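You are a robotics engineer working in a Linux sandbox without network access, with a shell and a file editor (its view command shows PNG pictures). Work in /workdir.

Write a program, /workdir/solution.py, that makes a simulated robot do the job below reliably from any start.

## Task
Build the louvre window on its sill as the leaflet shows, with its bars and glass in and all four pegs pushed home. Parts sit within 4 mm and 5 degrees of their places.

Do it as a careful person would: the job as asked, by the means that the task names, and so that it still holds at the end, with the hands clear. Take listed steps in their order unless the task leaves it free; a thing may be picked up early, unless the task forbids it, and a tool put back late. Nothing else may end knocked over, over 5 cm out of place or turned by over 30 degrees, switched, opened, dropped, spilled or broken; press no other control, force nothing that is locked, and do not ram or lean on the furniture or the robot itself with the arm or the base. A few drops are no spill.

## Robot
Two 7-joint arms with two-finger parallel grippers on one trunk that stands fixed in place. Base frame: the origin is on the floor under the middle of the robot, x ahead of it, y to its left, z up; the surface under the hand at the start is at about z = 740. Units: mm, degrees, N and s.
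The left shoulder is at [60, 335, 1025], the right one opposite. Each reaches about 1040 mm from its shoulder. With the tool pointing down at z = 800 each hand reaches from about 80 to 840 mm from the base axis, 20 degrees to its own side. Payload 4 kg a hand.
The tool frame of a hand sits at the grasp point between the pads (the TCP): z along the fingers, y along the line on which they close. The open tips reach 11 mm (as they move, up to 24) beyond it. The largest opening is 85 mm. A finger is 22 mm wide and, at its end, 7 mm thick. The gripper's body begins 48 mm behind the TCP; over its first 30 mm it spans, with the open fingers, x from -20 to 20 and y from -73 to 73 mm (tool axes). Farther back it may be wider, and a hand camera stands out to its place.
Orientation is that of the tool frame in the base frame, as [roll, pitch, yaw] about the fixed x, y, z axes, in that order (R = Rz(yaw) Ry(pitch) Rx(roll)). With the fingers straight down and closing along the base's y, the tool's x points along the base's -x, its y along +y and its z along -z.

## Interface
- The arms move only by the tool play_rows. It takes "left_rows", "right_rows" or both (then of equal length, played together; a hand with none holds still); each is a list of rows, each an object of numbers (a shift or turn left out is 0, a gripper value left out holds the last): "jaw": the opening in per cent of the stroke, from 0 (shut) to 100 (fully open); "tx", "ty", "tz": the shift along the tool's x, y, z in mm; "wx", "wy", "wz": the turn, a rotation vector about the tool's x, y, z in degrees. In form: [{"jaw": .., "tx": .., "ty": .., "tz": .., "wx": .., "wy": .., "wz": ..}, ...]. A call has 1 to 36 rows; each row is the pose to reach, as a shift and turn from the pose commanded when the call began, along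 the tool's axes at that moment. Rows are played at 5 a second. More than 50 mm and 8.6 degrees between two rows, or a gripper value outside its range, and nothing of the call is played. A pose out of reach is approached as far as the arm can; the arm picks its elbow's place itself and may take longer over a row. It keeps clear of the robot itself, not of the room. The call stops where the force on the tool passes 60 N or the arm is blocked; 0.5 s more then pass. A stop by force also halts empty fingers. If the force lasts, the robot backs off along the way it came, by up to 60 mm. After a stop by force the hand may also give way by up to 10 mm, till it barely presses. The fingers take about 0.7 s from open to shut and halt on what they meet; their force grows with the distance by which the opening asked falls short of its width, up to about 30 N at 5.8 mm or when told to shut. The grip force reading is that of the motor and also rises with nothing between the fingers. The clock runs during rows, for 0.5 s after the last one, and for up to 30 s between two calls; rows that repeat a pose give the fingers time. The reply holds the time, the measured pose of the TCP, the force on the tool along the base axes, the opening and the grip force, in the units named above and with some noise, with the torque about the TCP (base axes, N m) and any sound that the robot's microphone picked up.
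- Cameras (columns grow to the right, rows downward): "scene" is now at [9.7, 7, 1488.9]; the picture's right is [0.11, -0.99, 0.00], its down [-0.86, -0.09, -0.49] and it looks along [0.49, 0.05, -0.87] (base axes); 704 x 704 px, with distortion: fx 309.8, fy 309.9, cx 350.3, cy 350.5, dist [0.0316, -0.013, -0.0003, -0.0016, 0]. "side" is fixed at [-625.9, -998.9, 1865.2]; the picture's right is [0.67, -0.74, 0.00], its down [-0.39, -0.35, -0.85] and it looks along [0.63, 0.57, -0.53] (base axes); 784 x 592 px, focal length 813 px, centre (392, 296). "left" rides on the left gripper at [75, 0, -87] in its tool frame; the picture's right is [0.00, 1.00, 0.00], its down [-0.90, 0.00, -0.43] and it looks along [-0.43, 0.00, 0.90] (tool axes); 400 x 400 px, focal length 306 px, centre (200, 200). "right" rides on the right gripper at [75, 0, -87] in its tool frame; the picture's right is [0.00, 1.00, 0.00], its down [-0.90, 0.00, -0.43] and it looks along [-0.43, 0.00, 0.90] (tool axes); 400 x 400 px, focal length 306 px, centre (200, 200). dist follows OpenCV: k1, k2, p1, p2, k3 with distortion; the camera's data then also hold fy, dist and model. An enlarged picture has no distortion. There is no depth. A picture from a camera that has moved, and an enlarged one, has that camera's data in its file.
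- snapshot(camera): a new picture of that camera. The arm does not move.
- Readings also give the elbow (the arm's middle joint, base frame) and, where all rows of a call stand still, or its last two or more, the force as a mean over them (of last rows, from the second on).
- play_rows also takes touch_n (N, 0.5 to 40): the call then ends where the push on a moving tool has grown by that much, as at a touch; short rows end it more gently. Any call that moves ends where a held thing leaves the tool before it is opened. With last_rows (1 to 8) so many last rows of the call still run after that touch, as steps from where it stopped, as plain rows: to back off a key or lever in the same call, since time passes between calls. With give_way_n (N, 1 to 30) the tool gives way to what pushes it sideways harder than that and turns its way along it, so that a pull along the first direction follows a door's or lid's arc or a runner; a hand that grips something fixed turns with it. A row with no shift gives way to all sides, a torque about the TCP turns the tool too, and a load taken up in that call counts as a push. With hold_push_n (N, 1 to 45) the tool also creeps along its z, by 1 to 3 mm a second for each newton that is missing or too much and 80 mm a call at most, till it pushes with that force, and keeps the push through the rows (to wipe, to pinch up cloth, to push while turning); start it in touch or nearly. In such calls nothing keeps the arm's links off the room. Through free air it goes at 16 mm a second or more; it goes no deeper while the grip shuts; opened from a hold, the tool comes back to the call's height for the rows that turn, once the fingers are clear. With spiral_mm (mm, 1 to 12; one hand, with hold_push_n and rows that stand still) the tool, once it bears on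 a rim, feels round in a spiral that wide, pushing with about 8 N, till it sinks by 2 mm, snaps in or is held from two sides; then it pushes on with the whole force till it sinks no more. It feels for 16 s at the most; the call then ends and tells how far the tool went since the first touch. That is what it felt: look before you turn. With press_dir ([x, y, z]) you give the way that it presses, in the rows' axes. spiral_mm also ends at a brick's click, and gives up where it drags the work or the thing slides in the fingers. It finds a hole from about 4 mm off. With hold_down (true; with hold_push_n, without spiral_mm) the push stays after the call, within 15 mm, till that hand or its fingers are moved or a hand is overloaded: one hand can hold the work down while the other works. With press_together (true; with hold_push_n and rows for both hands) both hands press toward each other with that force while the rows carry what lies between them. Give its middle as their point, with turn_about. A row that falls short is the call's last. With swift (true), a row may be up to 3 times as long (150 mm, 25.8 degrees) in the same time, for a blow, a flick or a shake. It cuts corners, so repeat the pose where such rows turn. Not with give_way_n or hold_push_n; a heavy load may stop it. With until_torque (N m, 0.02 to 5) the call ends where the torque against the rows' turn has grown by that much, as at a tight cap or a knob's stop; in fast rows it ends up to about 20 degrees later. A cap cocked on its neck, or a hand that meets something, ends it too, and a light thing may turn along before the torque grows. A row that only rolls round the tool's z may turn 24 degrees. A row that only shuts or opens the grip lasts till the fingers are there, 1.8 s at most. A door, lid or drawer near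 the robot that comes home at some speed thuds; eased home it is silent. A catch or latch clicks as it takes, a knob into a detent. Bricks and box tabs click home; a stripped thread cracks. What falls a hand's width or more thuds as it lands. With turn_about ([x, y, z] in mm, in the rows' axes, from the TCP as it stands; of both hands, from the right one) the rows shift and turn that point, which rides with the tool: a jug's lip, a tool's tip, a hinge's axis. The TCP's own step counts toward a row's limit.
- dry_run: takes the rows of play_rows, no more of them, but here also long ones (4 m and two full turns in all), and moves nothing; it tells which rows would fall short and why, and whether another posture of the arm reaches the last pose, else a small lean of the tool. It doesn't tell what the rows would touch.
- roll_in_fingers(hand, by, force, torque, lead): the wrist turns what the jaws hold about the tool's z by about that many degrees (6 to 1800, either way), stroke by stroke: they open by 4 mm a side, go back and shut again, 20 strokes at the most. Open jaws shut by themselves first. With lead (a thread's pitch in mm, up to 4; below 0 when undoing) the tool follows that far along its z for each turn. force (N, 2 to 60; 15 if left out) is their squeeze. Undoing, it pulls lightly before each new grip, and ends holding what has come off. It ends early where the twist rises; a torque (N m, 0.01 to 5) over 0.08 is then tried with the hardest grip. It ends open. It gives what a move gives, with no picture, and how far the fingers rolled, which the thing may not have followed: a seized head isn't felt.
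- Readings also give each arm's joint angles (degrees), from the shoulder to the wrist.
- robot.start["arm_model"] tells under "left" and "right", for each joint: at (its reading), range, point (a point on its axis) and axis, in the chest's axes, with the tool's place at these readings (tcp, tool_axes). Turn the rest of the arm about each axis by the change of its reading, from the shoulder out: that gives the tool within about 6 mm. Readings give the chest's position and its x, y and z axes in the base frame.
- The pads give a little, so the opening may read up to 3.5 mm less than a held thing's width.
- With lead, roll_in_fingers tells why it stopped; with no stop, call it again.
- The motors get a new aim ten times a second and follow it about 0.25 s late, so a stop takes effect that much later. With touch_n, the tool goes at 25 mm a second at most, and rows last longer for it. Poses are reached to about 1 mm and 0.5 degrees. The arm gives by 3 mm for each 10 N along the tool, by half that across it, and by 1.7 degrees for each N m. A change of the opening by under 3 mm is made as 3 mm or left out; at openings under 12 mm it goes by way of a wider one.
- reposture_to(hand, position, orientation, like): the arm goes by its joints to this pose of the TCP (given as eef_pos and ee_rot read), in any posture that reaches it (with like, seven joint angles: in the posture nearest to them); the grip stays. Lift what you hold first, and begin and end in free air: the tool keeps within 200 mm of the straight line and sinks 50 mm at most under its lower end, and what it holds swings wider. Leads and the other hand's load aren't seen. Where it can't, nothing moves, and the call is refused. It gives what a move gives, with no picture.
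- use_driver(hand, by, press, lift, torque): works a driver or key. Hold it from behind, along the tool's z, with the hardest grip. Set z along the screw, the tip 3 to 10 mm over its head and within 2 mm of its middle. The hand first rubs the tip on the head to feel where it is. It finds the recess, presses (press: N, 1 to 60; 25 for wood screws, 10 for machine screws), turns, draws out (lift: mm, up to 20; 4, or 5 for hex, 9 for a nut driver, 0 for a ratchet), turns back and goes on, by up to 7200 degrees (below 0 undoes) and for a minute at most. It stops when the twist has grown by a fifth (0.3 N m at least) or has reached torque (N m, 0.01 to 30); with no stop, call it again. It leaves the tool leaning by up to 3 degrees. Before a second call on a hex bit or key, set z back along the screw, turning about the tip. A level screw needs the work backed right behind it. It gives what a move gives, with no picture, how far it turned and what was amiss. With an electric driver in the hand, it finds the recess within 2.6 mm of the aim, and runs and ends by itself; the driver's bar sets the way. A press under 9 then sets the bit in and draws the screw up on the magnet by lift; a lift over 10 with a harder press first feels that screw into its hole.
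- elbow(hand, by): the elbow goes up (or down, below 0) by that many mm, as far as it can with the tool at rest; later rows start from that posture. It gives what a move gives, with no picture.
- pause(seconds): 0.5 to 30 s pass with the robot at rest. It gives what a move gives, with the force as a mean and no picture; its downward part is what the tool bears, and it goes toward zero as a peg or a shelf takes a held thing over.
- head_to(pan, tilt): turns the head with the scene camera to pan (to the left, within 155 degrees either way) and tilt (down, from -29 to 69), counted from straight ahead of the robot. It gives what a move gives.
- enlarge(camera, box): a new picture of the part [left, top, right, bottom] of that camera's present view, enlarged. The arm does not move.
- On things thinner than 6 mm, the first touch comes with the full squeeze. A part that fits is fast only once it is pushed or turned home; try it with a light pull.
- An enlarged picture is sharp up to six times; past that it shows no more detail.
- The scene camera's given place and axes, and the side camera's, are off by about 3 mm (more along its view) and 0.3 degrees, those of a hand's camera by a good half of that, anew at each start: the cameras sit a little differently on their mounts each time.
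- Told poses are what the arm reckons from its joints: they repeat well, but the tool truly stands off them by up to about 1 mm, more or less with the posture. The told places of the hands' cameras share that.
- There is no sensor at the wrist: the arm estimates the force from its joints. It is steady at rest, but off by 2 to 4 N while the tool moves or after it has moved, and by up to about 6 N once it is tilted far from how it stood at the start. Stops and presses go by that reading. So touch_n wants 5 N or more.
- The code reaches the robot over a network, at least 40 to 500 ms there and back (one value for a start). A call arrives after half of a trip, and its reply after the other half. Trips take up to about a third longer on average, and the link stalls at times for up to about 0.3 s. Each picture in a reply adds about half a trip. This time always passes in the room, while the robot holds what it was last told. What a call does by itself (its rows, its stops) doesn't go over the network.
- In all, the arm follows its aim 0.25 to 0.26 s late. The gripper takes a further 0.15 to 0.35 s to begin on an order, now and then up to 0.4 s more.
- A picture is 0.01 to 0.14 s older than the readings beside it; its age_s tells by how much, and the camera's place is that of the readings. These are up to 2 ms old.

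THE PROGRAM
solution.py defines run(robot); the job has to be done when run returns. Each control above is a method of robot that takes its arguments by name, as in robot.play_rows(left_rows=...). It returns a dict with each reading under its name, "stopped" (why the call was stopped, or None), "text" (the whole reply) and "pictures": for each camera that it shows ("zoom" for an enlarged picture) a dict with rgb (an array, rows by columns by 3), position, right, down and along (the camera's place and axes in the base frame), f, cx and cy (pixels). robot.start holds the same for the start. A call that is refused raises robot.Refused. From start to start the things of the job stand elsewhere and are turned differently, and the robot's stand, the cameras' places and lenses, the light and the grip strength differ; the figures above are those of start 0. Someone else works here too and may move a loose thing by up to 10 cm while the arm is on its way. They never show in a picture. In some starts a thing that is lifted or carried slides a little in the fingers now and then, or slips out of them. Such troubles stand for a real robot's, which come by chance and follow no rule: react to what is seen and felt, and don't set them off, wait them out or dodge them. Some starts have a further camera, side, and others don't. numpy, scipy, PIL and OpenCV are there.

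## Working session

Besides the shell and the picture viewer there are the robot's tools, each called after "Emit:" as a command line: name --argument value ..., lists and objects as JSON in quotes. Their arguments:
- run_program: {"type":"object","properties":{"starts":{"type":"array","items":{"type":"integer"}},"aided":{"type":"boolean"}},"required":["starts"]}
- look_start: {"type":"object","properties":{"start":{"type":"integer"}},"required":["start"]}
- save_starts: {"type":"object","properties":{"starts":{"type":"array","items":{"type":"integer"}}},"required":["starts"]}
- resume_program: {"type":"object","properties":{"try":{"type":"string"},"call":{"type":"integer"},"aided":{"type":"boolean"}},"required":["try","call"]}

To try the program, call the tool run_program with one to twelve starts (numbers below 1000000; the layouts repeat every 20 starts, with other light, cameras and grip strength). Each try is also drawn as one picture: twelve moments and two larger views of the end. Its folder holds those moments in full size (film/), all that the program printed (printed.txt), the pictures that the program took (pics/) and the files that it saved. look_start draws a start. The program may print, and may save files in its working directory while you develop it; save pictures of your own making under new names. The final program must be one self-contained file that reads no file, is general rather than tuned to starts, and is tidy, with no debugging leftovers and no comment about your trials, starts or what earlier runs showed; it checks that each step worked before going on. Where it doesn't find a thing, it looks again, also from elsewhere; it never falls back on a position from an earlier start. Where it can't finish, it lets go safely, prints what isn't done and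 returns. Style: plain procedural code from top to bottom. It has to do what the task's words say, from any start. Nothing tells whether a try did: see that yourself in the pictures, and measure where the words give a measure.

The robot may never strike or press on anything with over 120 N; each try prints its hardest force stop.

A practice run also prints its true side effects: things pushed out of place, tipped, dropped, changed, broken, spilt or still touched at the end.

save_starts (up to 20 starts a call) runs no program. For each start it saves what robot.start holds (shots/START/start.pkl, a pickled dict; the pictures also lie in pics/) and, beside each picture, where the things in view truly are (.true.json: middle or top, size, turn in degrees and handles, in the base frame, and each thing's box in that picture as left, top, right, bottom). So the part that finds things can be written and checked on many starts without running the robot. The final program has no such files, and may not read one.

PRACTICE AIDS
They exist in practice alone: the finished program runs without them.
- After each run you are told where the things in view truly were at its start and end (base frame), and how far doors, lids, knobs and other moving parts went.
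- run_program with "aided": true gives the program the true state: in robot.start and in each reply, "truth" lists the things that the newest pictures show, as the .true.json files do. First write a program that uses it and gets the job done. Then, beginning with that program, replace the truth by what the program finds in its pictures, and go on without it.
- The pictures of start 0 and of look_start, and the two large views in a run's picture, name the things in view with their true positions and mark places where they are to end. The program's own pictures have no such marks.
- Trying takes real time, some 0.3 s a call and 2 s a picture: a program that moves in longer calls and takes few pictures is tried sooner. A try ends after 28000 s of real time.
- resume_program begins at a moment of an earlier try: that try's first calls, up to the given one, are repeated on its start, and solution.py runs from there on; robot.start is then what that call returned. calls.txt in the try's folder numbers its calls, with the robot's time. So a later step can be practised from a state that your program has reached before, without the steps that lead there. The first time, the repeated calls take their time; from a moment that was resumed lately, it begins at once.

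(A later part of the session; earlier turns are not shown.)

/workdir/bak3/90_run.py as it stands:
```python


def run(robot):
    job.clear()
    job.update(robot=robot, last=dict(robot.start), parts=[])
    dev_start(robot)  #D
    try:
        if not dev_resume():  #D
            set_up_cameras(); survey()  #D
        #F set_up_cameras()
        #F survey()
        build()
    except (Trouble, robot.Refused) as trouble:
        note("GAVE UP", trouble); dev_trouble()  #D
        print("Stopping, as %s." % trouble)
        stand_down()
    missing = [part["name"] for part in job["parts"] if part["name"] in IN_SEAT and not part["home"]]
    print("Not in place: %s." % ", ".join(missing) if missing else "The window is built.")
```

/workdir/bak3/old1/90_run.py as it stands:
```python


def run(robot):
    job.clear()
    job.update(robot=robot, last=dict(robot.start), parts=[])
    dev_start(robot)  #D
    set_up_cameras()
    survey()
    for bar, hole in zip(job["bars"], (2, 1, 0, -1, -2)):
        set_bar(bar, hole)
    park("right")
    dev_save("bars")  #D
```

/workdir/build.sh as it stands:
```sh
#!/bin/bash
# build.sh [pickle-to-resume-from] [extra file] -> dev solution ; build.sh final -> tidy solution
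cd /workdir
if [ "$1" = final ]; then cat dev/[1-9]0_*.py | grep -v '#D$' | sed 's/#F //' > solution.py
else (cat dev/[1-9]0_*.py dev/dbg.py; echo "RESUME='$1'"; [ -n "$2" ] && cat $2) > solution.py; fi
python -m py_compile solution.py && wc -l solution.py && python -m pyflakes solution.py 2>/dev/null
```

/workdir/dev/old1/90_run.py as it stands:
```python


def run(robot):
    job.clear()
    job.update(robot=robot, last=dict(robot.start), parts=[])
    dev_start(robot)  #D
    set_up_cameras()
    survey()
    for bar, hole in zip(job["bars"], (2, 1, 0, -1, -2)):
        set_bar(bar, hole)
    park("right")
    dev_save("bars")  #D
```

```bash
cd /workdir && cat dev/50_handle.py
```

```text
# ---------------------------------------------------------------- handling parts

def held(hand):
    return contents(job[hand])[0]


def close_on(hand, part, width):
    """Shuts the fingers. Tells whether they have the part, which then counts as held."""
    note("grip", part["name"], fmt(job["last"][hand + "_force"]), job["last"][hand + "_joint angles"])  #D
    if abs(set_jaws(hand, 0) - width) > 3:
        note("WIDTH", job["last"][hand + "_width"])  #D
        return False
    part["holder"] = job[hand]
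    job[hand].update(width=width, trail=[])
    return True


def pick(part, opening, hover, lift, roll=0):
    """Takes a part from above and lifts it, unless its hand has it already."""
    hand, grip, width = GRIPS[part["name"]]
    if part["holder"] is job[hand]:
        return
    grip = turn("x", roll) @ grip
    base = part["holder"] or part
    for _ in range(4):
        travel(hand, backed(part["pose"] @ grip, hover), opening)
        views = [look(hand, corners(base), 25)]
        if not spot(views, base):
            find(base)
            continue
        draw(views, [base] + contents(base))  #D
        goal = part["pose"] @ grip
        move(hand, backed(goal, 50))
        if feel(hand, goal, 10, stride=5.0) and close_on(hand, part, width):
            if lift:
                move(hand, backed(tool_pose(hand), lift), stride=15.0)
            job[hand]["trail"] = [tool_pose(hand)]
            return
        set_jaws(hand, opening)
        move(hand, backed(tool_pose(hand), hover))
    raise Trouble("cannot get hold of the " + part["name"])


def tool_for(hand, goal):
    """The tool's pose that puts the held part at the goal."""
    return goal @ inverse(held(hand)["pose"]) @ tool_pose(hand)


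def check_sill():
    """Makes sure that the sill has stayed in its place."""
    sill = job["sill"]
    view = look("scene", window_corners(), 20)
    align(view, sill, (2, 2, 0, 0, 0, 0))
    note("check", view["id"], "%.2f" % support([view], sill, *job["bars"]), len(outline(view, sill)))  #D
    if support([view], sill, *job["bars"]) < 0.55:
        raise Trouble("the sill is not where it was")


def approach(hand, goal, opening=None, height=CLEAR):
    """Travels to a goal at the window, with a look at the sill before the hand comes down."""
    move(hand, *turning(hand, aloft(hand, tool_pose(hand), height), aloft(hand, goal, height)), opening=opening)
    check_sill()
    move(hand, goal)


def sight(hand, anchors, margin):
    """Measures the held part, which may have slid, against the parts that it is to meet.

    Gives how far it is from where it was thought to be, or None if it or they are not seen.
    """
    part, tool = held(hand), tool_pose(hand)
    before, points, found = part["pose"], corners(part), []
    views = [look(hand, points[points[:, 2] < points[:, 2].min() + 130], margin), look("scene", points, 70)]
    for view in views:
        align(view, anchors[0], (3, 3, 3, 0, 0, 0))
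    fit(views, [(anchor, np.zeros(6)) for anchor in anchors], 1.5, {view["camera"]: LENS for view in views})
    for slide, span in ((0, (10, 2, 20, 1, 5, 1)), (25, (12, 2, 15, 1, 8, 1)), (0, (25, 3, 25, 2, 15, 2))):
        part["pose"] = backed(tool, -slide) @ inverse(tool) @ before
        found.append((measure_about(views, part, tool, span, np.array(IN_FINGERS) * (3 if found else 1)), part["pose"]))
        if found[-1][0] > 0.85:
            break
    seen, part["pose"] = max(found, key=lambda result: result[0])
    note("sight", [v["id"] for v in views], fmt(between(tool, part["pose"] @ inverse(before) @ tool)), "held", fmt([f[0] for f in found], 2), fmt([support([v], job[hand]) for v in views], 2), "anchors", fmt([support([v], a) for a in anchors for v in views], 2), [fmt(apply(v["pose"] @ inverse(v["told"] @ job[v["camera"]]["mount"]), points.mean(0)) - points.mean(0), 1) for v in views]); draw(views, [job[hand]] + anchors)  #D
    if seen > 0.68 and support(views, anchors[0]) > 0.6:
        return norm(corners(part) - points).max()
    part["pose"] = before
    return None


def slide_in(hand, seat, way, force, circles, short):
    """Pushes the held part along the way to its seat; where it sticks, with circles of these radii.

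    Tells whether it got there, or less than short mm from it.
    """
    part = held(hand)

    def left():
        note("in", fmt(between(seat, part["pose"]), 2), fmt(job["last"][hand + "_force"]))  #D
        return (seat[:3, 3] - part["pose"][:3, 3]) @ way
    for radius in (0, *circles):
        if radius:
            wiggle(hand, way, radius)
        feel(hand, shift(*way * (left() + 4)) @ tool_pose(hand), force)
        if left() < short:
            return True
    return False


def insert(hand, anchors, seat, entry, lead, force, gap, circles=(), short=6.0):
    """Puts the held part into the seat, which is a pose on the first of the anchors.

    entry leads from the seat to where the part just meets the mouth, in the part's frame.
    lead is the point that goes in first. Before each go it is measured, gap mm from the mouth.
    """
    part, entry = held(hand), np.array(entry, float)
    out = entry / norm(entry)
    way = -seat[:3, :3] @ out
    for _ in range(5):
        move(hand, tool_for(hand, seat @ shift(*entry + gap * out)), stride=15.0)
        error = sight(hand, anchors, gap + 20)
        if error is None:
            raise Trouble("the %s or its place is not to be seen where it should be" % part["name"])
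        if error > 8:
            continue
        settle(hand, tool_for(hand, seat @ shift(*entry + 5 * out)), apply(inverse(tool_pose(hand)) @ part["pose"], lead))
        note("lined", fmt(apply(part["pose"], lead) - apply(seat @ shift(*entry + 5 * out), lead), 2), fmt(between(seat, part["pose"])[3:], 2), job["last"][hand + "_joint angles"])  #D
        if slide_in(hand, seat, way, force, circles, short):
            return
        depth = (part["pose"][:3, 3] - apply(seat, entry)) @ way
        move(hand, shift(*-way * (depth + 8)) @ tool_pose(hand), stride=3.0)
    raise Trouble("the %s does not go in" % part["name"])


def let_go(hand, opening, back=60.0):
    """Opens the fingers and draws them back. The part is astray until it has been seen again."""
    held(hand).update(holder=None, astray=True)
    set_jaws(hand, opening)
    move(hand, backed(tool_pose(hand), back), stride=15.0)


def retrace(hand):
    """Carries the held part back along the way it came, to just over where it was taken."""
    trail = job[hand]["trail"][::-1]
    follow(hand, [step for pose, after in zip([tool_pose(hand)] + trail, trail) for step in path(pose, [after], 45.0)[:-1]])
    job[hand]["trail"] = [tool_pose(hand)]


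def put_down(hand):
    """Lowers the held part until it rests on something, and lets go."""
    feel(hand, raised(tool_pose(hand), TABLE - 8 - corners(held(hand))[:, 2].min()), 8, stride=3.0)
    let_go(hand, job[hand]["width"] + 15)
```

```bash
cd /workdir && cat dev/60_steps.py
```

```text
# ---------------------------------------------------------------- bars, jambs and glass

def bar_seat(hole):
    """A bar's place on the sill, turned so that the right hand reaches it at ease."""
    seat = shift(BAR_X, hole * BAR_PITCH, -BAR_DEPTH)
    heading = np.degrees(np.arctan2(*(apply(job["sill"]["pose"], seat[:3, 3]) - SHOULDER["right"])[1::-1]))
    return seat @ turn("z", (heading - yaw_of(job["sill"]["pose"])) / 2 - 10)


def steady_bar(hand):
    """Eases the grip, and lets the bar come to rest between the fingers."""
    call("play_rows", **{hand + "_rows": [{"jaw": 13.5 / 0.85}] * 8})


def put_bar(bar):
    hand = "right"
    pick(bar, opening=30, hover=60, lift=72)
    move(hand, tool_for(hand, raised(seat_of(bar), BAR_DEPTH + 38)))
    insert(hand, [job["sill"]], seat_of(bar), (0, 0, BAR_DEPTH), (0, 0, 0), 9, gap=38)
    steady_bar(hand)
    let_go(hand, 30, 45)


def put_jamb(jamb):
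    hand, sill = "left", job["sill"]
    pick(jamb, opening=55, hover=60, lift=70)
    x, y, _ = apply(inverse(sill["pose"]), jamb["pose"][:3, 3])
    way = [(min(x, -125), y), (-125, jamb["seat"][1, 3]), jamb["seat"][:2, 3]]
    move(hand, *[tool_for(hand, sill["pose"] @ shift(x, y, TENON + 40)) for x, y in way], stride=25.0)
    insert(hand, [sill], seat_of(jamb), (0, 0, TENON), (0, 0, -TENON), 12, gap=40)
    let_go(hand, 55)


def put_blade(blade):
    hand = "left"
    pick(blade, opening=24, hover=170, lift=90)
    approach(hand, tool_for(hand, seat_of(blade) @ shift(z=125)), height=1110)
    insert(hand, [job["sill"], *job["jambs"]], seat_of(blade), (0, 0, CLIP_DEPTH + 8), (0, 0, 0), 8, gap=28)
    let_go(hand, 16, 70)


# ---------------------------------------------------------------- the head rail

def stand_bars():
    """Stands the bars upright, for they can lean in their holes by more than those of the head rail take up."""
    hand = "right"
    for _ in range(10):
        views, leans = view_window(), []
        for bar in job["bars"]:
            if inspect(views, bar):
                top = seat_of(bar) @ shift(z=BAR_LENGTH)
                leans.append((top, apply(bar["pose"], (0, 0, BAR_LENGTH)) - top[:3, 3]))
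        note("LEANS", *[fmt(lean[:2]) for _, lean in leans])  #D
        leans = [(top, lean) for top, lean in leans if norm(lean[:2]) > 2.5]
        if not leans:
            return
        for top, lean in leans:
            upright = top @ shift(-5, 0, 4) @ pointing(22)
            travel(hand, backed(shift(*lean) @ upright, 30), 24, height=1045)
            settle(hand, shift(*lean) @ upright)
            set_jaws(hand, 0)
            settle(hand, raised(upright, -0.5))
            steady_bar(hand)
            set_jaws(hand, 24)
            move(hand, backed(tool_pose(hand), 30), stride=15.0)


def pick_rail():
    pick(job["rail"], opening=85, hover=150, lift=45)


def set_rail_aside():
    """Lays the head rail on the empty stand of the jambs."""
    find(job["stand"])
    pick_rail()
    travel("left", tool_for("left", shift(*apply(job["stand"]["pose"], (0, 0, 32 + 20))) @ turn("z", -90)), height=1100)
    put_down("left")
    find_rail()


def clear_rail():
    """Moves the head rail if it lies in the way of the sill's pegs."""
    rail = job["rail"]
    for _ in range(3):
        if not rail["holder"]:
            find_rail()
            x, y, _ = apply(inverse(job["sill"]["pose"]), corners(rail)).T
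            if x.max() < -62 - PEG_ROOM or y.mean() > 220:
                return
        set_rail_aside()
    raise Trouble("the head rail lies in the way of the pegs")


def put_rail(rail):
    hand, sill = "left", job["sill"]
    if rail["holder"]:
        set_rail_aside()
    stand_bars()
    find_rail()
    pick_rail()
    travel(hand, tool_for(hand, raised(seat_of(rail), TENON + 25)), height=1100)
    insert(hand, [sill, *job["jambs"]], seat_of(rail), (0, 0, TENON), (0, 0, -32), 8, gap=25, circles=(3, 5), short=4.0)
    let_go(hand, 85, 40)


# ---------------------------------------------------------------- pegs

def peg_grip(roll=0):
    return turn("x", roll) @ GRIPS["peg"][1]


def gap_to_rack(points):
    pose, half = solids_of(job["rack"])[0]
    return (np.abs(apply(inverse(pose), points)) - half)[:, :2].max(1).min()


def next_peg():
    """An end peg of the block, with the roll of the grip, away from the other pegs, that the arm needs for it."""
    pegs = contents(job["block"])
    if not pegs: return job["pegs"][0]  #D

    def cost(choice):
        peg, roll = choice
        fingers = apply(peg["pose"] @ peg_grip(roll), [(x, y, z) for x in (-11, 11) for y in (-21, 21) for z in (-5, 24)])
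        drawn = peg["pose"] @ shift(-PEG_SHAFT - 6) @ peg_grip(roll)
        return strain("right", drawn) + 20 * max(-gap_to_rack(fingers), 0)
    peg, roll = min([(pegs[0 if roll >= 0 else -1], roll) for roll in ROLLS], key=cost)
    peg["roll"] = roll
    return peg


def room_for_pegs(pegs):
    """The least shift of the peg block that lets the fingers draw each peg out past the bar rack."""
    sweep = [(x, y, 0) for x in range(-88, 1, 4) for y in (-21, 0, 21)]
    points = np.vstack([corners(job["block"])] + [apply(peg["pose"], sweep) for peg in pegs])
    steps = sorted(((x, y, 0) for x in range(-44, 45, 2) for y in range(-44, 1, 2)), key=np.linalg.norm)
    return next((step for step in steps if gap_to_rack(points + step) > 1), (0, 0, 0))


def fetch_peg(peg):
    """Draws a peg out of the block."""
    hand, block = "right", job["block"]
    pick(peg, opening=22, hover=100, lift=0, roll=peg["roll"])
    aside = shift(*room_for_pegs([peg] + contents(block)))
    note("aside", fmt(aside[:3, 3]), "roll", peg["roll"])  #D
    relocate(block, aside @ block["pose"])
    move(hand, aside @ tool_pose(hand), tool_for(hand, aside @ peg["pose"] @ shift(-PEG_SHAFT - 6)), stride=6.0)
    peg["pose"] = peg["pose"] @ turn("x", peg["roll"])
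    job[hand]["trail"] = [tool_pose(hand)]


def rolled(hand, axis, tool, liked=0):
    """The turn about a peg's axis that lets the arm reach a tool pose, which is given in the peg's frame."""
    return turn("x", min(ROLLS, key=lambda roll: strain(hand, axis @ turn("x", roll) @ tool) + abs(roll - liked) / 100))


def back_beam(peg):
    """Sets the shut left fingers against the back of the beam, in line with the peg."""
    seat = seat_of(peg)
    tool = shift(11.5 - 2 * peg["seat"][0, 3], 0, -3) @ pointing(0, 90) @ shift(z=-24)
    goal = seat @ rolled("left", seat, tool) @ tool
    behind = shift(*7 * seat[:3, 0]) @ goal
    approach("left", raised(behind, 30), opening=0)
    descend("left", behind)
    feel("left", goal, 6, stride=1.0)
    note("backed", fmt(apply(inverse(seat) @ tool_pose("left"), (0, 0, 24)) + (2 * peg["seat"][0, 3], 0, 0)), fmt(job["last"]["left_force"]), job["last"]["left_joint angles"], job["last"]["left_elbow"])  #D


def hands_off(peg):
    """Takes both hands away along the peg's axis, the right one upward as well."""
    way = seat_of(peg)[:3, 0]
    move("left", shift(*8 * way) @ tool_pose("left"), stride=5.0)
    move("right", shift(*-12 * way) @ tool_pose("right"), shift(*40 * UP - 40 * way) @ tool_pose("right"), stride=10.0)


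def start_peg(peg):
    """Sets a peg into its hole, and wedges it there as far as the grip bears."""
    hand = "right"
    if peg["holder"] is job["block"]:
        fetch_peg(peg)
    seat = seat_of(peg)
    start = seat @ rolled(hand, seat @ shift(-PEG_SHAFT - 20), peg_grip()) @ shift(30 - PEG_SHAFT)
    goal = tool_for(hand, start @ shift(-50))
    beside = tool_for(hand, seat @ shift(-70, -230 - peg["seat"][1, 3], 50))
    travel(hand, beside, height=max(tool_pose(hand)[2, 3], beside[2, 3]))
    check_sill()
    move(hand, raised(goal, 50 if peg["beam"] is job["sill"] else 0), goal)
    back_beam(peg)
    insert(hand, [peg["beam"]], start, (-30, 0, 0), (PEG_SHAFT, 0, 0), 8, gap=20, short=25.5)
    press(seat[:3, 0], 0, 18)
    peg.update(holder=None, astray=True)
    set_jaws(hand, 24)


def push_peg(peg):
    """Pushes a peg home with the edge of the shut right fingertips, held so that the wrist bears little of it."""
    hand, seat = "right", seat_of(peg)
    proud = -between(seat, peg["pose"])[0]
    lean, low = (20, 4) if peg["beam"] is job["sill"] else (55, 1)
    tool = shift(-proud - PEG_HEAD - 14, 0, -low) @ pointing(lean) @ shift(11, 0, -24)
    ready = seat @ rolled(hand, seat, tool, 19 if peg["seat"][1, 3] > 0 else 0) @ tool
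    approach(hand, raised(ready, 35), opening=0)
    back_beam(peg)
    descend(hand, ready)
    settle(hand, shift(*8 * seat[:3, 0]) @ ready)
    press(seat[:3, 0], proud + 6, 44)


def put_peg(peg):
    if peg["beam"] is job["sill"]:
        clear_rail()
    if peg["holder"] is job["sill"]:
        push_peg(peg)
    else:
        start_peg(peg)
    hands_off(peg)
```

```bash
cd /workdir && cat dev/70_recover.py dev/80_job.py dev/90_run.py
```

```text
# ---------------------------------------------------------------- parts that went astray

# The core of each kind of part: a box, as its pose (x along its length) and half its size, and its colour.
CORES = {"bar": (shift(z=BAR_LENGTH / 2) @ turn("y", -90), np.array([BAR_LENGTH / 2, 4.6, 4.6]), "iron"),
         "jamb": (shift(z=JAMB_HEIGHT / 2) @ turn("y", -90), np.array([JAMB_HEIGHT / 2, 14, 29]), "wood"),
         "peg": (shift(17), np.array([33, 4.1, 4.1]), "beech"),
         "glass blade": (shift(z=38) @ turn("z", 90), np.array([123, 2.5, 38]), "pane"),
         "head rail": (shift(z=-16) @ turn("z", 90), np.array([175.0, 29, 16]), "wood")}
HALF_TURNS = [np.eye(4), turn("y", 180), turn("x", 180), turn("z", 180)]
CUBE = box_edges(box((-1, -1, -1), (1, 1, 1)), 0.08)[:, :3]
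MEETING = np.array([370.0, 0.0, 1150.0])    # where a part goes from hand to hand
HOVER = 60.0


def solids_but(part):
    return [solid for other in job["parts"] if other is not part for solid in solids_of(other)]


def inside(points, solids, margin=0.0):
    return np.any([(np.abs(apply(inverse(pose), points)) < half + margin).all(-1) for pose, half in solids], axis=0)


def unexplained(view, part):
    """The view without the edges of all other things, and with their colours paler."""
    tint = CORES[part["name"]][2]
    edges, colours = np.ones((2, view["size"], view["size"]), np.float32)
    for other in job["parts"]:
        if other is not part and other["model"]["solids"]:
            points, along = np.split(outline(view, other), 2, axis=1)
            strokes = project(view, apply(other["pose"], np.stack([points - 2.5 * along, points + 2.5 * along], 1)))
            cv2.polylines(edges, list(strokes.astype(np.int32)), False, 0, int(2 + 2 * view["f"] / norm(between(view["pose"], other["pose"])[:3])))
            cv2.fillConvexPoly(colours, cv2.convexHull(project(view, corners(other)).astype(np.int32)), 0.6)
    return {**view, "slopes": [slope * edges[..., None] for slope in view["slopes"]], tint: likeness(view, tint) * colours}


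def rate_cores(views, part, twists, grain):
    """How well the views show the part's core at each pose, which has to rest on something and be clear of the other things."""
    _, half, tint = CORES[part["name"]]
    edges = box_edges(box(-half, half), half[0] / 8)
    spots = np.outer(np.linspace(-0.9, 0.9, 9), half) * (1, 0.5, 0.5)
    turns = Rotation.from_rotvec(twists[:, 3:], degrees=True)
    rating = 0
    for view in views:
        eyes = turns.inv().apply(view["pose"][:3, 3] - twists[:, :3])
        rim = (np.trunc(1.001 * edges[:, :3] / half) * eyes[:, None] > half).sum(2) == 1
        rating += rate_poses(view, np.eye(4), edges, {tint: spots}, twists, grain, rim + 1e-6)
    foot = twists[:, 2] - np.abs(turns.as_matrix()[:, 2]) @ half - TABLE
    return rating * (foot > -4) * np.where(foot < 50, 1, 0.85) * ~inside(twists[:, :3], solids_but(part), 3)


def hunt(views, part, point, reach):
    """Gives the pose of the part's core that suits the views best, in any attitude and up to reach mm beside the point."""
    _, half, tint = CORES[part["name"]]
    random = job["random"]
    points = np.c_[point[:2] + random.uniform(-reach, reach, (400000, 2)), TABLE + 290 * random.random(400000) ** 2]
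    points = points[~inside(points, solids_but(part), 3)]
    merit = sum(sample(likeness(view, tint), np.resize(project(view, points), (400, 1000, 2))).ravel()[:len(points)] for view in views)
    points = points[np.argsort(random.random(len(points)) * len(views) / 2 - merit)[:6000]]
    angles = random.uniform(-180, 180, (180000, 3))
    angles[::2, :2] = np.round(angles[::2, :2] / 90) * 90
    twists = np.c_[np.repeat(points, 30, axis=0), Rotation.from_euler("xyz", angles, degrees=True).as_rotvec(degrees=True)]
    for grain, kept in ((12, 2000), (9, 1000), (6, 500), (4, 300), (3, 200), (2, 100), (1.5, 100), (1.5, 1)):
        grain = min(grain, half[0] / 7)
        rating = np.concatenate([rate_cores(views, part, twists[i:i + 4000], grain) for i in range(0, len(twists), 4000)])
        best = np.repeat(twists[np.argsort(-rating)[:kept]], 25, axis=0)
        jitter = random.normal(0, grain / 2, best.shape) * random.exponential(1, (len(best), 1)) * (np.arange(len(best)) % 25 > 0)[:, None]
        turns = Rotation.from_rotvec(best[:, 3:], degrees=True)
        twists = np.c_[best[:, :3] + turns.apply(jitter[:, :3] * (2, 1, 1)),
                       (turns * Rotation.from_rotvec(jitter[:, 3:] / (half[1:].max(), half[0], half[0]))).as_rotvec(degrees=True)]
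    note("hunt", [v["id"] for v in views], pp(from_twist(best[0])), "%.2f" % (rating.max() / len(views)))  #D
    return from_twist(best[0])


def recognise(views, part, poses):
    """Fits a part whose core has about one of the poses, whichever way round it lies. Tells whether it is seen there."""
    core, half, _ = CORES[part["name"]]
    found = []
    for pose in poses:
        for flip in HALF_TURNS[:2 if half[1] == half[2] else 4]:
            part["pose"] = pose @ flip @ inverse(core)
            measure_about(views, part, pose, (16, 3, 3, 6, 2, 2), (8, 4, 4, 8, 4, 4))
            found.append((np.mean(sorted(support([view], part) for view in views)[1:]), part["pose"]))
    seen, part["pose"] = max(found, key=lambda result: result[0])
    note("recognise", pp(part["pose"] @ core), fmt([f[0] for f in found], 2), fmt([support([v], part) for v in views], 2)); draw(views, [part])  #D
    return seen > (0.9 if part["name"] == "peg" else 0.78)


def look_round(point, radius):
    """Views of a place on the table, from the head and from three sides with the nearer hand."""
    park()
    views = [look("scene", point, radius)]
    hand = "left" if point[1] > 0 else "right"
    for ahead, aside, spin in ((0, 110, 0), (110, 0, 90), (-100, 0, 90)):
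        x, y = np.clip(point[0] + ahead, 300, 680), point[1] + aside * SIDE[hand]
        travel(hand, aloft(hand, shift(x, y) @ pointing(0, spin * SIDE[hand]), CLEAR + 20), opening=85)
        views.append(look(hand, point, radius))
    return views


def locate(part):
    """Finds a part that lies about, searching ever farther from where it was lost. Gives the views that show it."""
    core, half, _ = CORES[part["name"]]
    last = part["pose"]
    for aside, reach in ((0, 220), (0, 400), (250, 300), (-250, 300)):
        point = np.r_[(last @ core)[:2, 3] + (0, aside), TABLE + 40]
        views = [unexplained(view, part) for view in look_round(point, reach)]
        point = hunt(views, part, point, reach)[:3, 3]
        views = look_round(point, half[0] + 40)
        poses = [hunt(shown, part, point, half[0] / 2 + 10) for shown in ([unexplained(view, part) for view in views], views)]
        if recognise(views, part, poses):
            return views
    part["pose"] = last
    raise Lost("cannot find the " + part["name"])


def grips_on(part, hand):
    """The ways in which a hand may take a part, with their costs: round its middle, or as it is held for fitting.

    Each of the latter comes with the turn that leaves the part's shape as it is and makes the grip the usual one.
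    """
    core, half, _ = CORES[part["name"]]
    fitter, usual, width = GRIPS[part["name"]]
    rolls = range(0, 360, 15 if half[1] == half[2] else 90)
    grips = []
    for roll, along, depth, lean, spin in itertools.product(rolls, np.linspace(-1, 1, 11) * min(50, 0.65 * half[0]),
                                                            (28, 20, 14, 9, 7, 4), (0, -25, 25), (0, 180)):
        across, deep = half[1:] if roll % 180 == 0 else half[:0:-1]
        if min(1.4 * deep, 12) < depth < 2 * deep + 12:
            tips = turn("x", roll) @ shift(along, 0, deep - depth + 11 * np.sin(np.radians(abs(lean))))
            in_the_way = abs(along - (inverse(core) @ usual)[0, 3]) < 38
            grips.append({"tool": core @ tips @ pointing(lean, spin) @ shift(z=-finger_reach(2 * across)), "width": 2 * across,
                          "cost": 100 + 40 * (hand == fitter) + 40 * in_the_way + abs(lean) / 2 + 100 / depth, "turn": None})
    alike = {"bar": [turn("x", roll) @ flip for roll in rolls for flip in HALF_TURNS[:2]],
             "peg": [turn("x", roll) for roll in rolls], "glass blade": HALF_TURNS}.get(part["name"], HALF_TURNS[:1])
    for same, higher in itertools.product(alike if hand == fitter else [], (0, 6)):
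        same = core @ same @ inverse(core)
        grips.append({"tool": same @ raised(usual, higher), "width": width, "cost": higher, "turn": same})
    return grips


def awkwardness(hand, tools, liked):
    """How hard each pose of the tool is for the arm: its reach, the bend and turn of its wrist, the way that it points."""
    way = tools[:, :3, 2]
    arm = tools[:, :3, 3] - WRIST * way - SHOULDER[hand]
    reach = norm(arm)
    bend = np.degrees(np.arccos((arm * way).sum(1) / reach)) - np.interp(reach, (250, 500, 660, 730), (96, 57, 30, 8))
    slant = np.degrees(np.arccos(np.clip(way @ liked / norm(liked), -1, 1)))
    excess = [reach - 680, 280 - reach, 3 * (bend - 105), 2 * (np.abs(wrist_turn(hand, tools)[0] - 20) - 155), 3 * (slant - 50)]
    return slant / 2 + 4 * np.maximum(excess, 0).sum(0)


def clash(solids, way, others):
    """Whether boxes that arrive along the way meet the other boxes."""
    def points(boxes):
        return np.vstack([apply(pose, CUBE * half) for pose, half in boxes])
    others = [(pose, half - 1.5) for pose, half in others]
    return hidden(points(solids), -1e6 * way, others).any() or hidden(points(others), 1e6 * way, solids).any()


def rank_grips(part, hand, poses, cost_of):
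    """The hand's grips on the part, each with the one of the part's poses that suits it best, as (cost, hand, grip, pose)."""
    middles = (poses @ CORES[part["name"]][0])[:, :2, 3]
    ranked = []
    for grip in grips_on(part, hand):
        tools = poses @ grip["tool"]
        lever = norm(tools[:, :2, 3] - middles)
        costs = grip["cost"] + cost_of(tools @ shift(z=-HOVER)) + lever / 4 + 10 * np.maximum(lever - 65, 0)
        ranked.append((costs.min(), hand, grip, poses[costs.argmin()]))
    return [choice for choice in ranked if choice[0] < 350]


def open_hand(part, grip, aside=0.0, back=0.0):
    """The boxes round the open hand at a grip, its finger tips as far ahead as when it has shut."""
    opening = min(grip["width"] + 14, 85)
    ahead = finger_reach(grip["width"]) - finger_reach(opening)
    return hand_solids(part["pose"] @ grip["tool"] @ shift(0, aside, ahead - back), opening)


def plan_fetch(part):
    """The hand and grip for a part that lies about, and how far a finger must first shove a neighbour aside."""
    others = solids_but(part) + [box((0, -900, 0), (1200, 900, TABLE)), box((150, -230, -40), (300, 230, 260), job["sill"]["pose"])]
    choices = []
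    for hand in HANDS:
        def cost_of(tools):
            return awkwardness(hand, np.array([tools[0], raised(tools[0], max(CLEAR - 20 - tools[0, 2, 3], 0))]), -UP).max(keepdims=True)
        for cost, _, grip, _ in rank_grips(part, hand, part["pose"][None], cost_of):
            shoves = (0, -8, 8, -16, 16, -24, 24) if np.ptp(corners(part)[:, 2]) < 22 else (0,)
            choices += [(cost + 60 * bool(aside) + abs(aside), hand, grip, aside) for aside in shoves]
    for cost, hand, grip, aside in sorted(choices, key=lambda choice: choice[0])[:4000]:
        way = (part["pose"] @ grip["tool"])[:3, 2]
        if not (clash(open_hand(part, grip, aside), way, others) or clash(open_hand(part, grip), way, solids_of(part))
                or clash(open_hand(part, grip, aside, HOVER), -UP, others + solids_of(part))):
            note("plan", hand, "%.0f" % cost, grip["turn"] is not None, aside, grip["width"], pp(part["pose"] @ grip["tool"]))  #D
            return hand, grip, aside
    raise Lost("no hand can get at the " + part["name"])


def plan_passing(giver, taker):
    """The taker's grip on the part that the giver holds, and the part's pose for that."""
    part = held(giver)
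    poses = np.tile(shift(*MEETING), (6000, 1, 1))
    poses[:, :3, :3] = Rotation.random(len(poses), job["random"]).as_matrix()
    poses = poses @ inverse(CORES[part["name"]][0])
    costs = awkwardness(giver, tool_for(giver, poses), np.array([0.3, -0.8 * SIDE[giver], -0.5]))
    poses, costs = poses[costs < 30], costs[costs < 30]
    choices = rank_grips(part, taker, poses, lambda tools: costs + awkwardness(taker, tools, np.array([0.3, -0.7 * SIDE[taker], -0.7])))
    others = [(pose, half + 4) for pose, half in hand_solids(tool_pose(giver), job[giver]["width"] + 14)] + solids_of(part)
    for cost, _, grip, pose in sorted(choices, key=lambda choice: choice[0]):
        inward = (part["pose"] @ inverse(pose))[:3, 1] * SIDE[giver]
        if not (clash(open_hand(part, grip), (part["pose"] @ grip["tool"])[:3, 2], others)
                or clash(open_hand(part, grip, 0, HOVER), inward, others)):
            note("pass", taker, "%.0f" % cost, grip["turn"] is not None, grip["width"], pp(tool_for(giver, pose)), pp(pose @ grip["tool"]))  #D
            return grip, pose
    raise Trouble("the other hand cannot get at the " + part["name"])


def seize(hand, part, grip, aside=0.0):
    """Goes in along the fingers and takes the part."""
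    start, goal = tool_pose(hand), part["pose"] @ grip["tool"]
    settle(hand, goal @ shift(0, aside, 10 - HOVER))
    if aside and feel(hand, goal @ shift(0, aside, -16), 8, stride=4.0):
        move(hand, goal @ shift(0, -3 * np.sign(aside), -16), goal @ shift(z=-16), stride=3.0)
    feel(hand, goal, 8, stride=4.0)
    note("seize", fmt(between(goal, tool_pose(hand))))  #D
    if not (norm(between(goal, tool_pose(hand))) < 5 and close_on(hand, part, grip["width"])):
        set_jaws(hand, grip["width"] + 14)
        move(hand, start, stride=15.0)
        raise Trouble("cannot get hold of the " + part["name"])
    if grip["turn"] is not None:
        part.update(pose=part["pose"] @ grip["turn"], astray=False)


def fetch_stray(part):
    """Takes up a part that lies about, with whichever hand and grip can get at it."""
    views = locate(part)
    hand, grip, aside = plan_fetch(part)
    park()
    travel(hand, part["pose"] @ grip["tool"] @ shift(0, aside, -HOVER), grip["width"] + 14)
    views.append(look(hand))
    fit(views, [(part, (2, 2, 2, 2, 2, 2))])
    note("near", fmt([support([v], part) for v in views], 2)); draw(views[-1:], [part])  #D
    seize(hand, part, grip, aside)
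    if part["name"] == "peg":
        sunk = inside(apply(part["pose"], np.outer(range(PEG_SHAFT), (1, 0, 0))), solids_but(part)).sum()
        move(hand, tool_for(hand, part["pose"] @ shift(-sunk - 4 if sunk else 0)), stride=6.0)
    move(hand, backed(tool_pose(hand), 85), stride=10.0)
    job[hand]["trail"] = [tool_pose(hand)]


def pass_over(part):
    """Passes the held part to the other hand."""
    giver, taker = HANDS if part["holder"] is job["left"] else HANDS[::-1]
    grip, pose = plan_passing(giver, taker)
    over = shift(*MEETING - (part["pose"] @ CORES[part["name"]][0])[:3, 3]) @ tool_pose(giver)
    move(giver, raised(tool_pose(giver), max(CLEAR - 60 - corners(part)[:, 2].min(), 0)),
         *turning(giver, over, tool_for(giver, pose)), stride=25.0)
    hover = part["pose"] @ grip["tool"] @ shift(z=-HOVER)
    move(taker, *turning(taker, tool_pose(taker), shift(y=220 * SIDE[taker]) @ hover), hover, stride=25.0, opening=grip["width"] + 14)
    views, before = [look(taker), look("scene", corners(part), 40)], part["pose"]
    for span in ((10, 4, 10, 6, 10, 4), (25, 4, 20, 6, 90, 4)):
        part["pose"] = before
        seen = measure_about(views, part, tool_pose(giver), span, np.array(span) / 2)
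        note("offered", fmt(between(before, part["pose"])), fmt([support([v], part) for v in views], 2), job["last"][giver + "_joint angles"]); draw(views, [part])  #D
        if seen > 0.72:
            break
    else:
        part["pose"] = before
        raise Trouble("the %s is not to be seen in the fingers" % part["name"])
    seize(taker, part, grip)
    set_jaws(giver, job[giver]["width"] + 14)
    away = tool_pose(giver) @ shift(z=-HOVER)
    move(giver, away, shift(y=200 * SIDE[giver]) @ away, stride=20.0)
    park()
    job[taker]["trail"] = [tool_pose(taker)]


def recover(part):
    """Brings a part that is astray into the usual grip of its hand, and holds it upright."""
    if part["holder"] is None:
        fetch_stray(part)
    for _ in range(3):
        if part["astray"]:
            pass_over(part)
    if not part["astray"]:
        hand, usual, _ = GRIPS[part["name"]]
        x, y, z = tool_pose(hand)[:3, 3]
        if part["name"] in ("bar", "jamb") or z > CLEAR:
            move(hand, *turning(hand, tool_pose(hand), shift(x, y, z) @ shift(*-usual[:3, 3]) @ usual))
            job[hand]["trail"] = [tool_pose(hand)]


# ---------------------------------------------------------------- the job

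def install(part, beam, seat, put):
    """Works at a part until a picture shows it home in its seat on the beam."""
    if any(p["home"] and p["name"] == part["name"] and p["beam"] is beam and norm(p["seat"][:3, 3] - seat[:3, 3]) < 1 for p in job["parts"]): return  #D
    part.update(beam=beam, seat=seat)
    for attempt in range(9):
        dev_save("%s%d_%d" % (part["name"], sum(p["home"] and p["name"] == part["name"] for p in job["parts"]) + 1, attempt))  #D
        stray = next((other for other in (job["rail"], part) if other["astray"]), None)
        try:
            if stray:
                recover(stray)
            else:
                put(part)
        except Trouble as trouble:
            note("TROUBLE", trouble); dev_trouble()  #D
            print("Looking again, as %s." % trouble)
            park()
            for hand in HANDS:
                if contents(job[hand]):
                    retrace(hand)
        views = view_window()
        released = part["holder"] is job["sill"] or (part["astray"] and not part["holder"])
        if released and inspect(views, part):
            return
    raise Trouble("the %s does not go home" % part["name"])


def build():
    """The leaflet's steps, in their order."""
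    sill, rail = job["sill"], job["rail"]
    for bar, hole in zip(job["bars"], (2, 1, 0, -1, -2)):
        install(bar, sill, bar_seat(hole), put_bar)
    for jamb, y in zip(job["jambs"], (JAMB_Y, -JAMB_Y)):
        install(jamb, sill, shift(FRAME_X, y), put_jamb)
    for y in (JAMB_Y, -JAMB_Y):
        install(next_peg(), sill, shift(-62, y, -15), put_peg)
    for index, blade in enumerate(job["blades"]):
        install(blade, sill, shift(FRAME_X) @ clip_frame(index), put_blade)
    install(rail, sill, shift(FRAME_X, 0, JAMB_HEIGHT + 32), put_rail)
    for y in (JAMB_Y, -JAMB_Y):
        install(next_peg(), rail, shift(-29, y, -16), put_peg)


def stand_down():
    """Puts down what the hands hold, where it came from if the way there is free, and parks them."""
    for hand in HANDS:
        for step in (retrace, put_down):
            try:
                if contents(job[hand]):
                    step(hand)
            except (Trouble, job["robot"].Refused) as trouble:
                print("While standing down:", trouble)
    try:
        park()
    except (Trouble, job["robot"].Refused) as trouble:
        print("While standing down:", trouble)


def run(robot):
    job.clear()
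    job.update(robot=robot, last=dict(robot.start), parts=[], random=np.random.default_rng(0))
    dev_start(robot)  #D
    try:
        if not dev_resume():  #D
            set_up_cameras(); survey()  #D
        #F set_up_cameras()
        #F survey()
        build()
    except (Trouble, Lost, robot.Refused) as trouble:
        note("GAVE UP", trouble); dev_trouble()  #D
        print("Stopping, as %s." % trouble)
        stand_down()
    missing = [part["name"] for part in job["parts"] if part["name"] in IN_SEAT and not part["home"]]
    print("Not in place: %s." % ", ".join(missing) if missing else "The window is built.")
```

```bash
cd /workdir && cat dev/dbg.py dev/t21.py dev/off.py dev/cases.py lg.sh sub.py; ls dev runs | head -150
```

```text
# ================================================================ development only
import pickle, time
DBG={'n':0,'calls':0,'views':[]}
def fmt(a,n=1): return '['+' '.join('%.*f'%(n,x) for x in np.ravel(a))+']'
def pp(P): return fmt(P[:3,3])+fmt(Rotation.from_matrix(P[:3,:3]).as_euler('xyz',degrees=True),2)
def note(*a):
    with open('log.txt','a') as f: print('%d'%DBG['calls'],*a,file=f)
def dev_start(robot):
    DBG.update(n=0,calls=0,views=[])
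    class R:
        Refused=robot.Refused; start=robot.start
        def __getattr__(s,k):
            def f(**kw):
                r=getattr(robot,k)(**kw); DBG['calls']+=1
                if k!='enlarge' and not(k=='pause' and DBG.get('reply',{}).get('stopped')): DBG['reply']=r
                if k=='enlarge': DBG['rgb']=r['pictures']['zoom']['rgb']
                if r.get('truth'): DBG['truth']=r['truth']
                if k in('play_rows','reposture_to'):
                    hs=[h for h in HANDS if h+'_rows' in kw] or HANDS
                    snd=[l for l in r['text'].splitlines() if 'sound' in l.lower() or 'heard' in l.lower()]
                    if r['stopped'] or snd or max(norm(np.array(r[h+'_force'])) for h in hs)>7 or DBG.get('loud'):
                        note('   >',k,*[(h[0],fmt(r[h+'_eef_pos']),fmt(r[h+'_force']),r[h+'_width']) for h in hs],(r['stopped'] or '').replace('the force on the tool changed by as much as was asked','TOUCH').split('; the commanded pose')[0][:250],*snd)
                return r
            return f
    job['robot']=R()
_look=look
def look(camera, points=None, margin=15.0):
    v=_look(camera,points,margin); v['id']=DBG['calls']; v['rgb']=DBG['rgb']
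    d={k:v[k] for k in('camera','told','f','centre','arms','pose','id')}; d['rgb']=cv2.imencode('.jpg',v['rgb'][...,::-1],[1,97])[1]
    d['parts']=[(p['name'],p['pose']) for p in job['parts']]; d['tool']={h:tool_pose(h) for h in HANDS}
    with open('views.pkl','ab') as f: pickle.dump(d,f)
    return v
def overlay(view,parts,size=600):
    k=size/view['rgb'].shape[0]; im=cv2.resize(np.ascontiguousarray(view['rgb'][...,::-1]),None,fx=k,fy=k,interpolation=cv2.INTER_CUBIC)
    for part in parts:
        P,way,off=match_edges(view,part,1.0)
        for u,o in zip(project(view,apply(part['pose'],P))*k-.5,off):
            cv2.circle(im,(int(u[0]*16),int(u[1]*16)),16,(0,255,0) if abs(o)<0.8 else (255,0,255),-1,cv2.LINE_AA,4)
    cv2.putText(im,str(view['id']),(5,20),0,.7,(0,255,255),2)
    return im
def draw(views,parts):
    for v in views: cv2.imwrite('ov%04d.jpg'%v['id'],overlay(v,parts))
def dev_save(name):
    name=name.replace(' ','_'); note('==== SAVE',name,'call',DBG['calls'])
    pickle.dump({k:v for k,v in job.items() if k not in('robot','last')},open('job_%s.pkl'%name,'wb'))
def dev_load(path):
    job.update(pickle.load(open(path,'rb')))
    for h in HANDS: relocate(job[h],tool_pose(h))
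def dev_resume():
    if RESUME: dev_load(RESUME)
    if 'dev_hook' in globals(): dev_hook()
    return bool(RESUME)
def dev_trouble():
    note(DBG['reply']['text'])
    dev_save('trouble%d'%DBG['calls'])
    for c,p in(('scene',[(300,-550,740),(800,600,1000)]),('left',None),('right',None)): draw([look(c,p)],[])
_next_peg=next_peg
def next_peg():
    for p in job['pegs']:
        if 'seat' in p and not p['home']: return p
    return _next_peg()
# fault injection: part['fuse'] = number of moving rows after which the fingers open
_call=call
def call(control, **kw):
    if control=='play_rows':
        for hand in HANDS:
            rows=kw.get(hand+'_rows')
            for part in contents(job[hand]):
                if rows and part.get('fuse') is not None and len([k for k in kw if k.endswith('_rows')])==1:
                    k=part['fuse']
                    if k>=len(rows): part['fuse']-=len(rows); continue
                    part['fuse']=None; jaw=float(min(100,(job[hand]['width']+14)/.85))
                    note('DROP',part['name'],'from',pp(part['pose']),'row',k,'of',len(rows))
                    rows=rows[:k]+[{**r,'jaw':jaw} for r in (rows+rows[-1:]*3)[k:k+3]]
                    job['robot'].play_rows(**{hand+'_rows':rows})
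                    job['robot'].pause(seconds=1.5)
                    return _call('play_rows',**{hand+'_rows':[{'jaw':0.0}]*2})
    return _call(control, **kw)
exec(open('/workdir/dev/off.py').read()); exec(open('/workdir/dev/cases.py').read())
import ik,os
LOG=[]
def note(*a): LOG.append(' '.join(map(str,a)))
TP={}
def tool_pose(h): return TP[h]
for r in map(int,sys.argv[1].split(',')):
    for c in cases('039_start%d'%r):
        t=c['truth']
        if t['centre'][2]<700 or (len(sys.argv)>2 and c['name'] not in sys.argv[2]) or (r,c['n']) in((42,2),(42,4),(42,10),(44,1),(44,2),(44,4),(42,8),(44,8),(54,8)): continue
        restore(c['run'],'drop%d'%c['n']); part=job['parts'][c['part']]; part['holder']=None; job['random']=np.random.default_rng(0)
        f='/tmp/pose_%d_%d.npy'%(r,c['n'])
        if os.path.exists(f): part['pose']=np.load(f)
        else:
            views=[unpack2(c['V'][i]) for i in c['views']]; half=CORES[part['name']][1]
            recognise(views,part,[hunt(s,part,np.array(t['centre']),half[0]/2+10) for s in([unexplained(v,part) for v in views],views)]); np.save(f,part['pose'])
        t0=time.time(); print(r,c['n'],c['name'],t['centre'],t['tilt'],end=': ')
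        try:
            hand,grip,aside=plan_fetch(part); print(LOG[-1],'%.0fs'%(time.time()-t0))
            for _ in range(3):
                if grip['turn'] is not None: break
                part['holder']=job[hand]; TP[hand]=part['pose']@grip['tool']; job[hand]['width']=grip['width']; g0=grip; giver=hand
                hand=HANDS[hand=='left']; t0=time.time(); grip,part['pose']=plan_passing(giver,hand); print('     ',LOG[-1],'%.0fs'%(time.time()-t0))
                if os.environ.get('IK'):
                    for h,g in((giver,g0),(hand,grip)):
                        T=part['pose']@g['tool']; j=wrist_turn(h,T)[0]; ik.show('         %s j7~%d'%(h,j),h,T[:3,3],T[:3,:3],j)
        except (Lost,Trouble) as e: print(e,'%.0fs'%(time.time()-t0))
        sys.stdout.flush()
import sys; sys.path.insert(0,"/workdir/dev")
import glob, time, pickle, sys
src=''.join(open(f).read() for f in sorted(glob.glob('/workdir/dev/[1-8]0_*.py')))
exec(compile(src,'lib','exec'))
np.set_printoptions(precision=2,suppress=True,linewidth=170)
def fmt(a,n=1): return '['+' '.join('%.*f'%(n,x) for x in np.ravel(a))+']'
def pp(P): return fmt(P[:3,3])+fmt(Rotation.from_matrix(P[:3,:3]).as_euler('xyz',degrees=True),2)
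def unpack(d):
    v=dict(d); rgb=cv2.imdecode(d['rgb'],1); v['rgb']=rgb; v.update(develop(rgb)); return v
def survey(path):
    rec=pickle.load(open(path,'rb')); job.clear(); job.update(rec['job'],parts=[]); V={}
    for d in rec['views']: V.setdefault(d['tag'],[]).append(unpack(d))
    T={}
    for t in rec['truth']: T.setdefault(t['name'],[]).append(t)
    return V,T
def overlay(view,parts,size=600):
    k=size/view['rgb'].shape[0]; im=cv2.resize(view['rgb'][...,::-1],None,fx=k,fy=k,interpolation=cv2.INTER_CUBIC)
    for part in parts:
        P,way,off=match_edges(view,part,1.0)
        for u,o in zip(project(view,apply(part['pose'],P))*k-.5,off):
            cv2.circle(im,(int(u[0]*16),int(u[1]*16)),18,(0,255,0) if abs(o)<0.7 else (255,0,255),-1,cv2.LINE_AA,4)
    return im
def sheet(ims,cols,path='/tmp/a.png'):
    ims=list(ims); ims+=[ims[0]*0]*(-len(ims)%cols)
    cv2.imwrite(path,np.vstack([np.hstack(ims[i:i+cols]) for i in range(0,len(ims),cols)]))

SILL=beam_model(124,370,40,-33,(18.8,28.8),5.25,-15); RAIL=beam_model(58,350,32,0,(19.6,29.6),6.4,-16)
def calib(V,T):
    s=T['window sill'][0]; r=T['head rail'][0]
    sill=new_part('sill',SILL,shift(*s['centre'][:2],780)@turn('z',s['yaw']+90)); rail=new_part('rail',RAIL,shift(*r['centre'][:2],772)@turn('z',r['yaw']+90))
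    vs=V['sill']+V['rail']+V['cal']; fl=(10,10,0,0,0,5)
    for reach in(6,2):
        m=fit(vs,[(sill,fl),(rail,fl)],reach,{'scene':(4,4,6,.4,.4,.4),'left':(2,2,2,.25,.25,.25),'right':(2,2,2,.25,.25,.25)})
        for c in m: job[c]['mount']=m[c]
    for l in V.values():
        for v in l: v['pose']=v['told']@job[v['camera']]['mount']
    return sill,rail
def onplane(view,px,z):
    d=view['pose'][:3,:3]@np.r_[(np.array(px)-view['centre'])/view['f'],1]; e=view['pose'][:3,3]; return e+d*(z-e[2])/d[2]
def fit_params(views,part,make,p0,slack,pslack,reach=3):
    """joint fit of pose and model params (numeric derivative of the matched points by nearest counterpart)"""
    from scipy.spatial import cKDTree
    p=np.array(p0,float); prior=part['pose']
    for reach in np.geomspace(reach,1,7):
        part['model']=make(p); rows=[];offs=[]
        for v in views:
            P,way,off=match_edges(v,part,reach); ok=np.isfinite(off); P,way,off=P[ok],way[ok],off[ok]
            if not len(P): continue
            loc=way@part['pose'][:3,:3]; row=[np.c_[loc,np.radians(np.cross(P,loc))]]
            for i in range(len(p)):
                q=p.copy(); q[i]+=0.02; e=outline(v,{**part,'model':make(q)},True)[:,:3]
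                d=e[cKDTree(e).query(P)[1]]-P; d[norm(d)>0.2]=0; row.append(((d*loc).sum(1)/0.02)[:,None])
            rows.append(np.hstack(row)); offs.append(off)
        A=np.vstack(rows); b=np.concatenate(offs); sl=np.r_[slack,pslack]+1e-4; drift=np.r_[between(prior,part['pose']),p-p0]; st=np.zeros(len(sl))
        for sp in reach*np.array([1,.5,.3,.25]):
            W=A.T/(1+((b-A@st)/sp)**2)**2; st=np.linalg.solve(W@A+np.diag(sl**-2.),W@b-drift/sl**2)
        part['pose']=part['pose']@from_twist(st[:6]); p+=st[6:]
    part['model']=make(p); return p

def load_views(run):
    out={}
    with open('/workdir/runs/%s/views.pkl'%run,'rb') as f:
        while True:
            try: d=pickle.load(f)
            except EOFError: return out
            out[d['id']]=d
def unpack2(d):
    v=dict(d); rgb=np.ascontiguousarray(cv2.imdecode(d['rgb'],1)[...,::-1]); v['rgb']=rgb; v.update(develop(rgb)); return v
def note(*a): print(*a)
def draw(*a): pass
def restore(run,name,d=None):
    job.clear(); job.update(pickle.load(open('/workdir/runs/%s/job_%s.pkl'%(run,name),'rb')))
    if d:
        for p,(n,P) in zip(job['parts'],d['parts']): p['pose']=P
import json
def cases(run):
    V=load_views(run)
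    for l in open('/workdir/runs/%s/cases.txt'%run):
        c=json.loads(l); c['run']=run; c['V']=V; yield c
#!/bin/bash
# lg.sh run [tail]: the log without routine lines
cut -c1-${3:-200} /workdir/runs/$1*/log.txt | grep -v "> play_rows ('l'.*('r'.*) $" | grep -v '^left\|^right\|^chest\|^head' | awk '/ press /{p=$0; n++; next} n{print "  (" n " presses, last:) " p; n=0} {print}' | tail -n ${2:-60}
def sub(path, old, new, count=1):
    path='/workdir/dev/'+path; s=open(path).read(); assert old in s, (path, old); open(path,'w').write(s.replace(old,new,count))
def between(path, a, b, new):
    path='/workdir/dev/'+path; s=open(path).read(); i=s.index(a); j=s.index(b,i) if b else len(s); open(path,'w').write(s[:i]+new+s[j:])
dev:
10_head.py
20_vision.py
30_motion.py
40_find.py
50_handle.py
60_steps.py
70_recover.py
80_job.py
90_run.py
base0.py
cases.py
dbg.py
ik.py
lay.py
off.py
old1
t1.py
t10.py
t11.py
t12.py
t13.py
t14.py
t15.py
t16.py
t2.py
t20.py
t21.py
t3.py
t4.py
t5.py
t6.py
t7.py
t8.py
t9.py
tools.py
up.py

runs:
002_start0
003_start20
004_start20
005_start21
005_start30
006_start21
007_start21
008_start21
009_start21
010_start21
011_start21
012_start21
013_start21
014_start22
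014_start24
015_start22
016_start22
017_start22
018_start22
019_start22
020_start22
021_start22
022_start22
023_start23
023_start25
023_start27
023_start28
024_start25
025_start23
026_start40
026_start41
026_start42
026_start43
026_start44
026_start45
026_start46
026_start47
026_start48
026_start49
026_start50
026_start51
027_start46
028_start46
029_start46
030_start46
031_start46
032_start46
033_start46
034_start46
035_start40
035_start41
035_start43
035_start45
035_start47
035_start49
035_start50
035_start52
035_start53
035_start54
035_start55
035_start56
036_start40
037_start47
038_start57
038_start58
038_start59
038_start70
039_start42
039_start44
039_start48
039_start54
```

```bash
cd /workdir && ./build.sh "" && df -h /workdir | tail -1; ls start0/pics
```

```text
1741 solution.py
000_left.json
000_left.png
000_right.json
000_right.png
000_scene.json
000_scene.png
000_side.json
000_side.png
```

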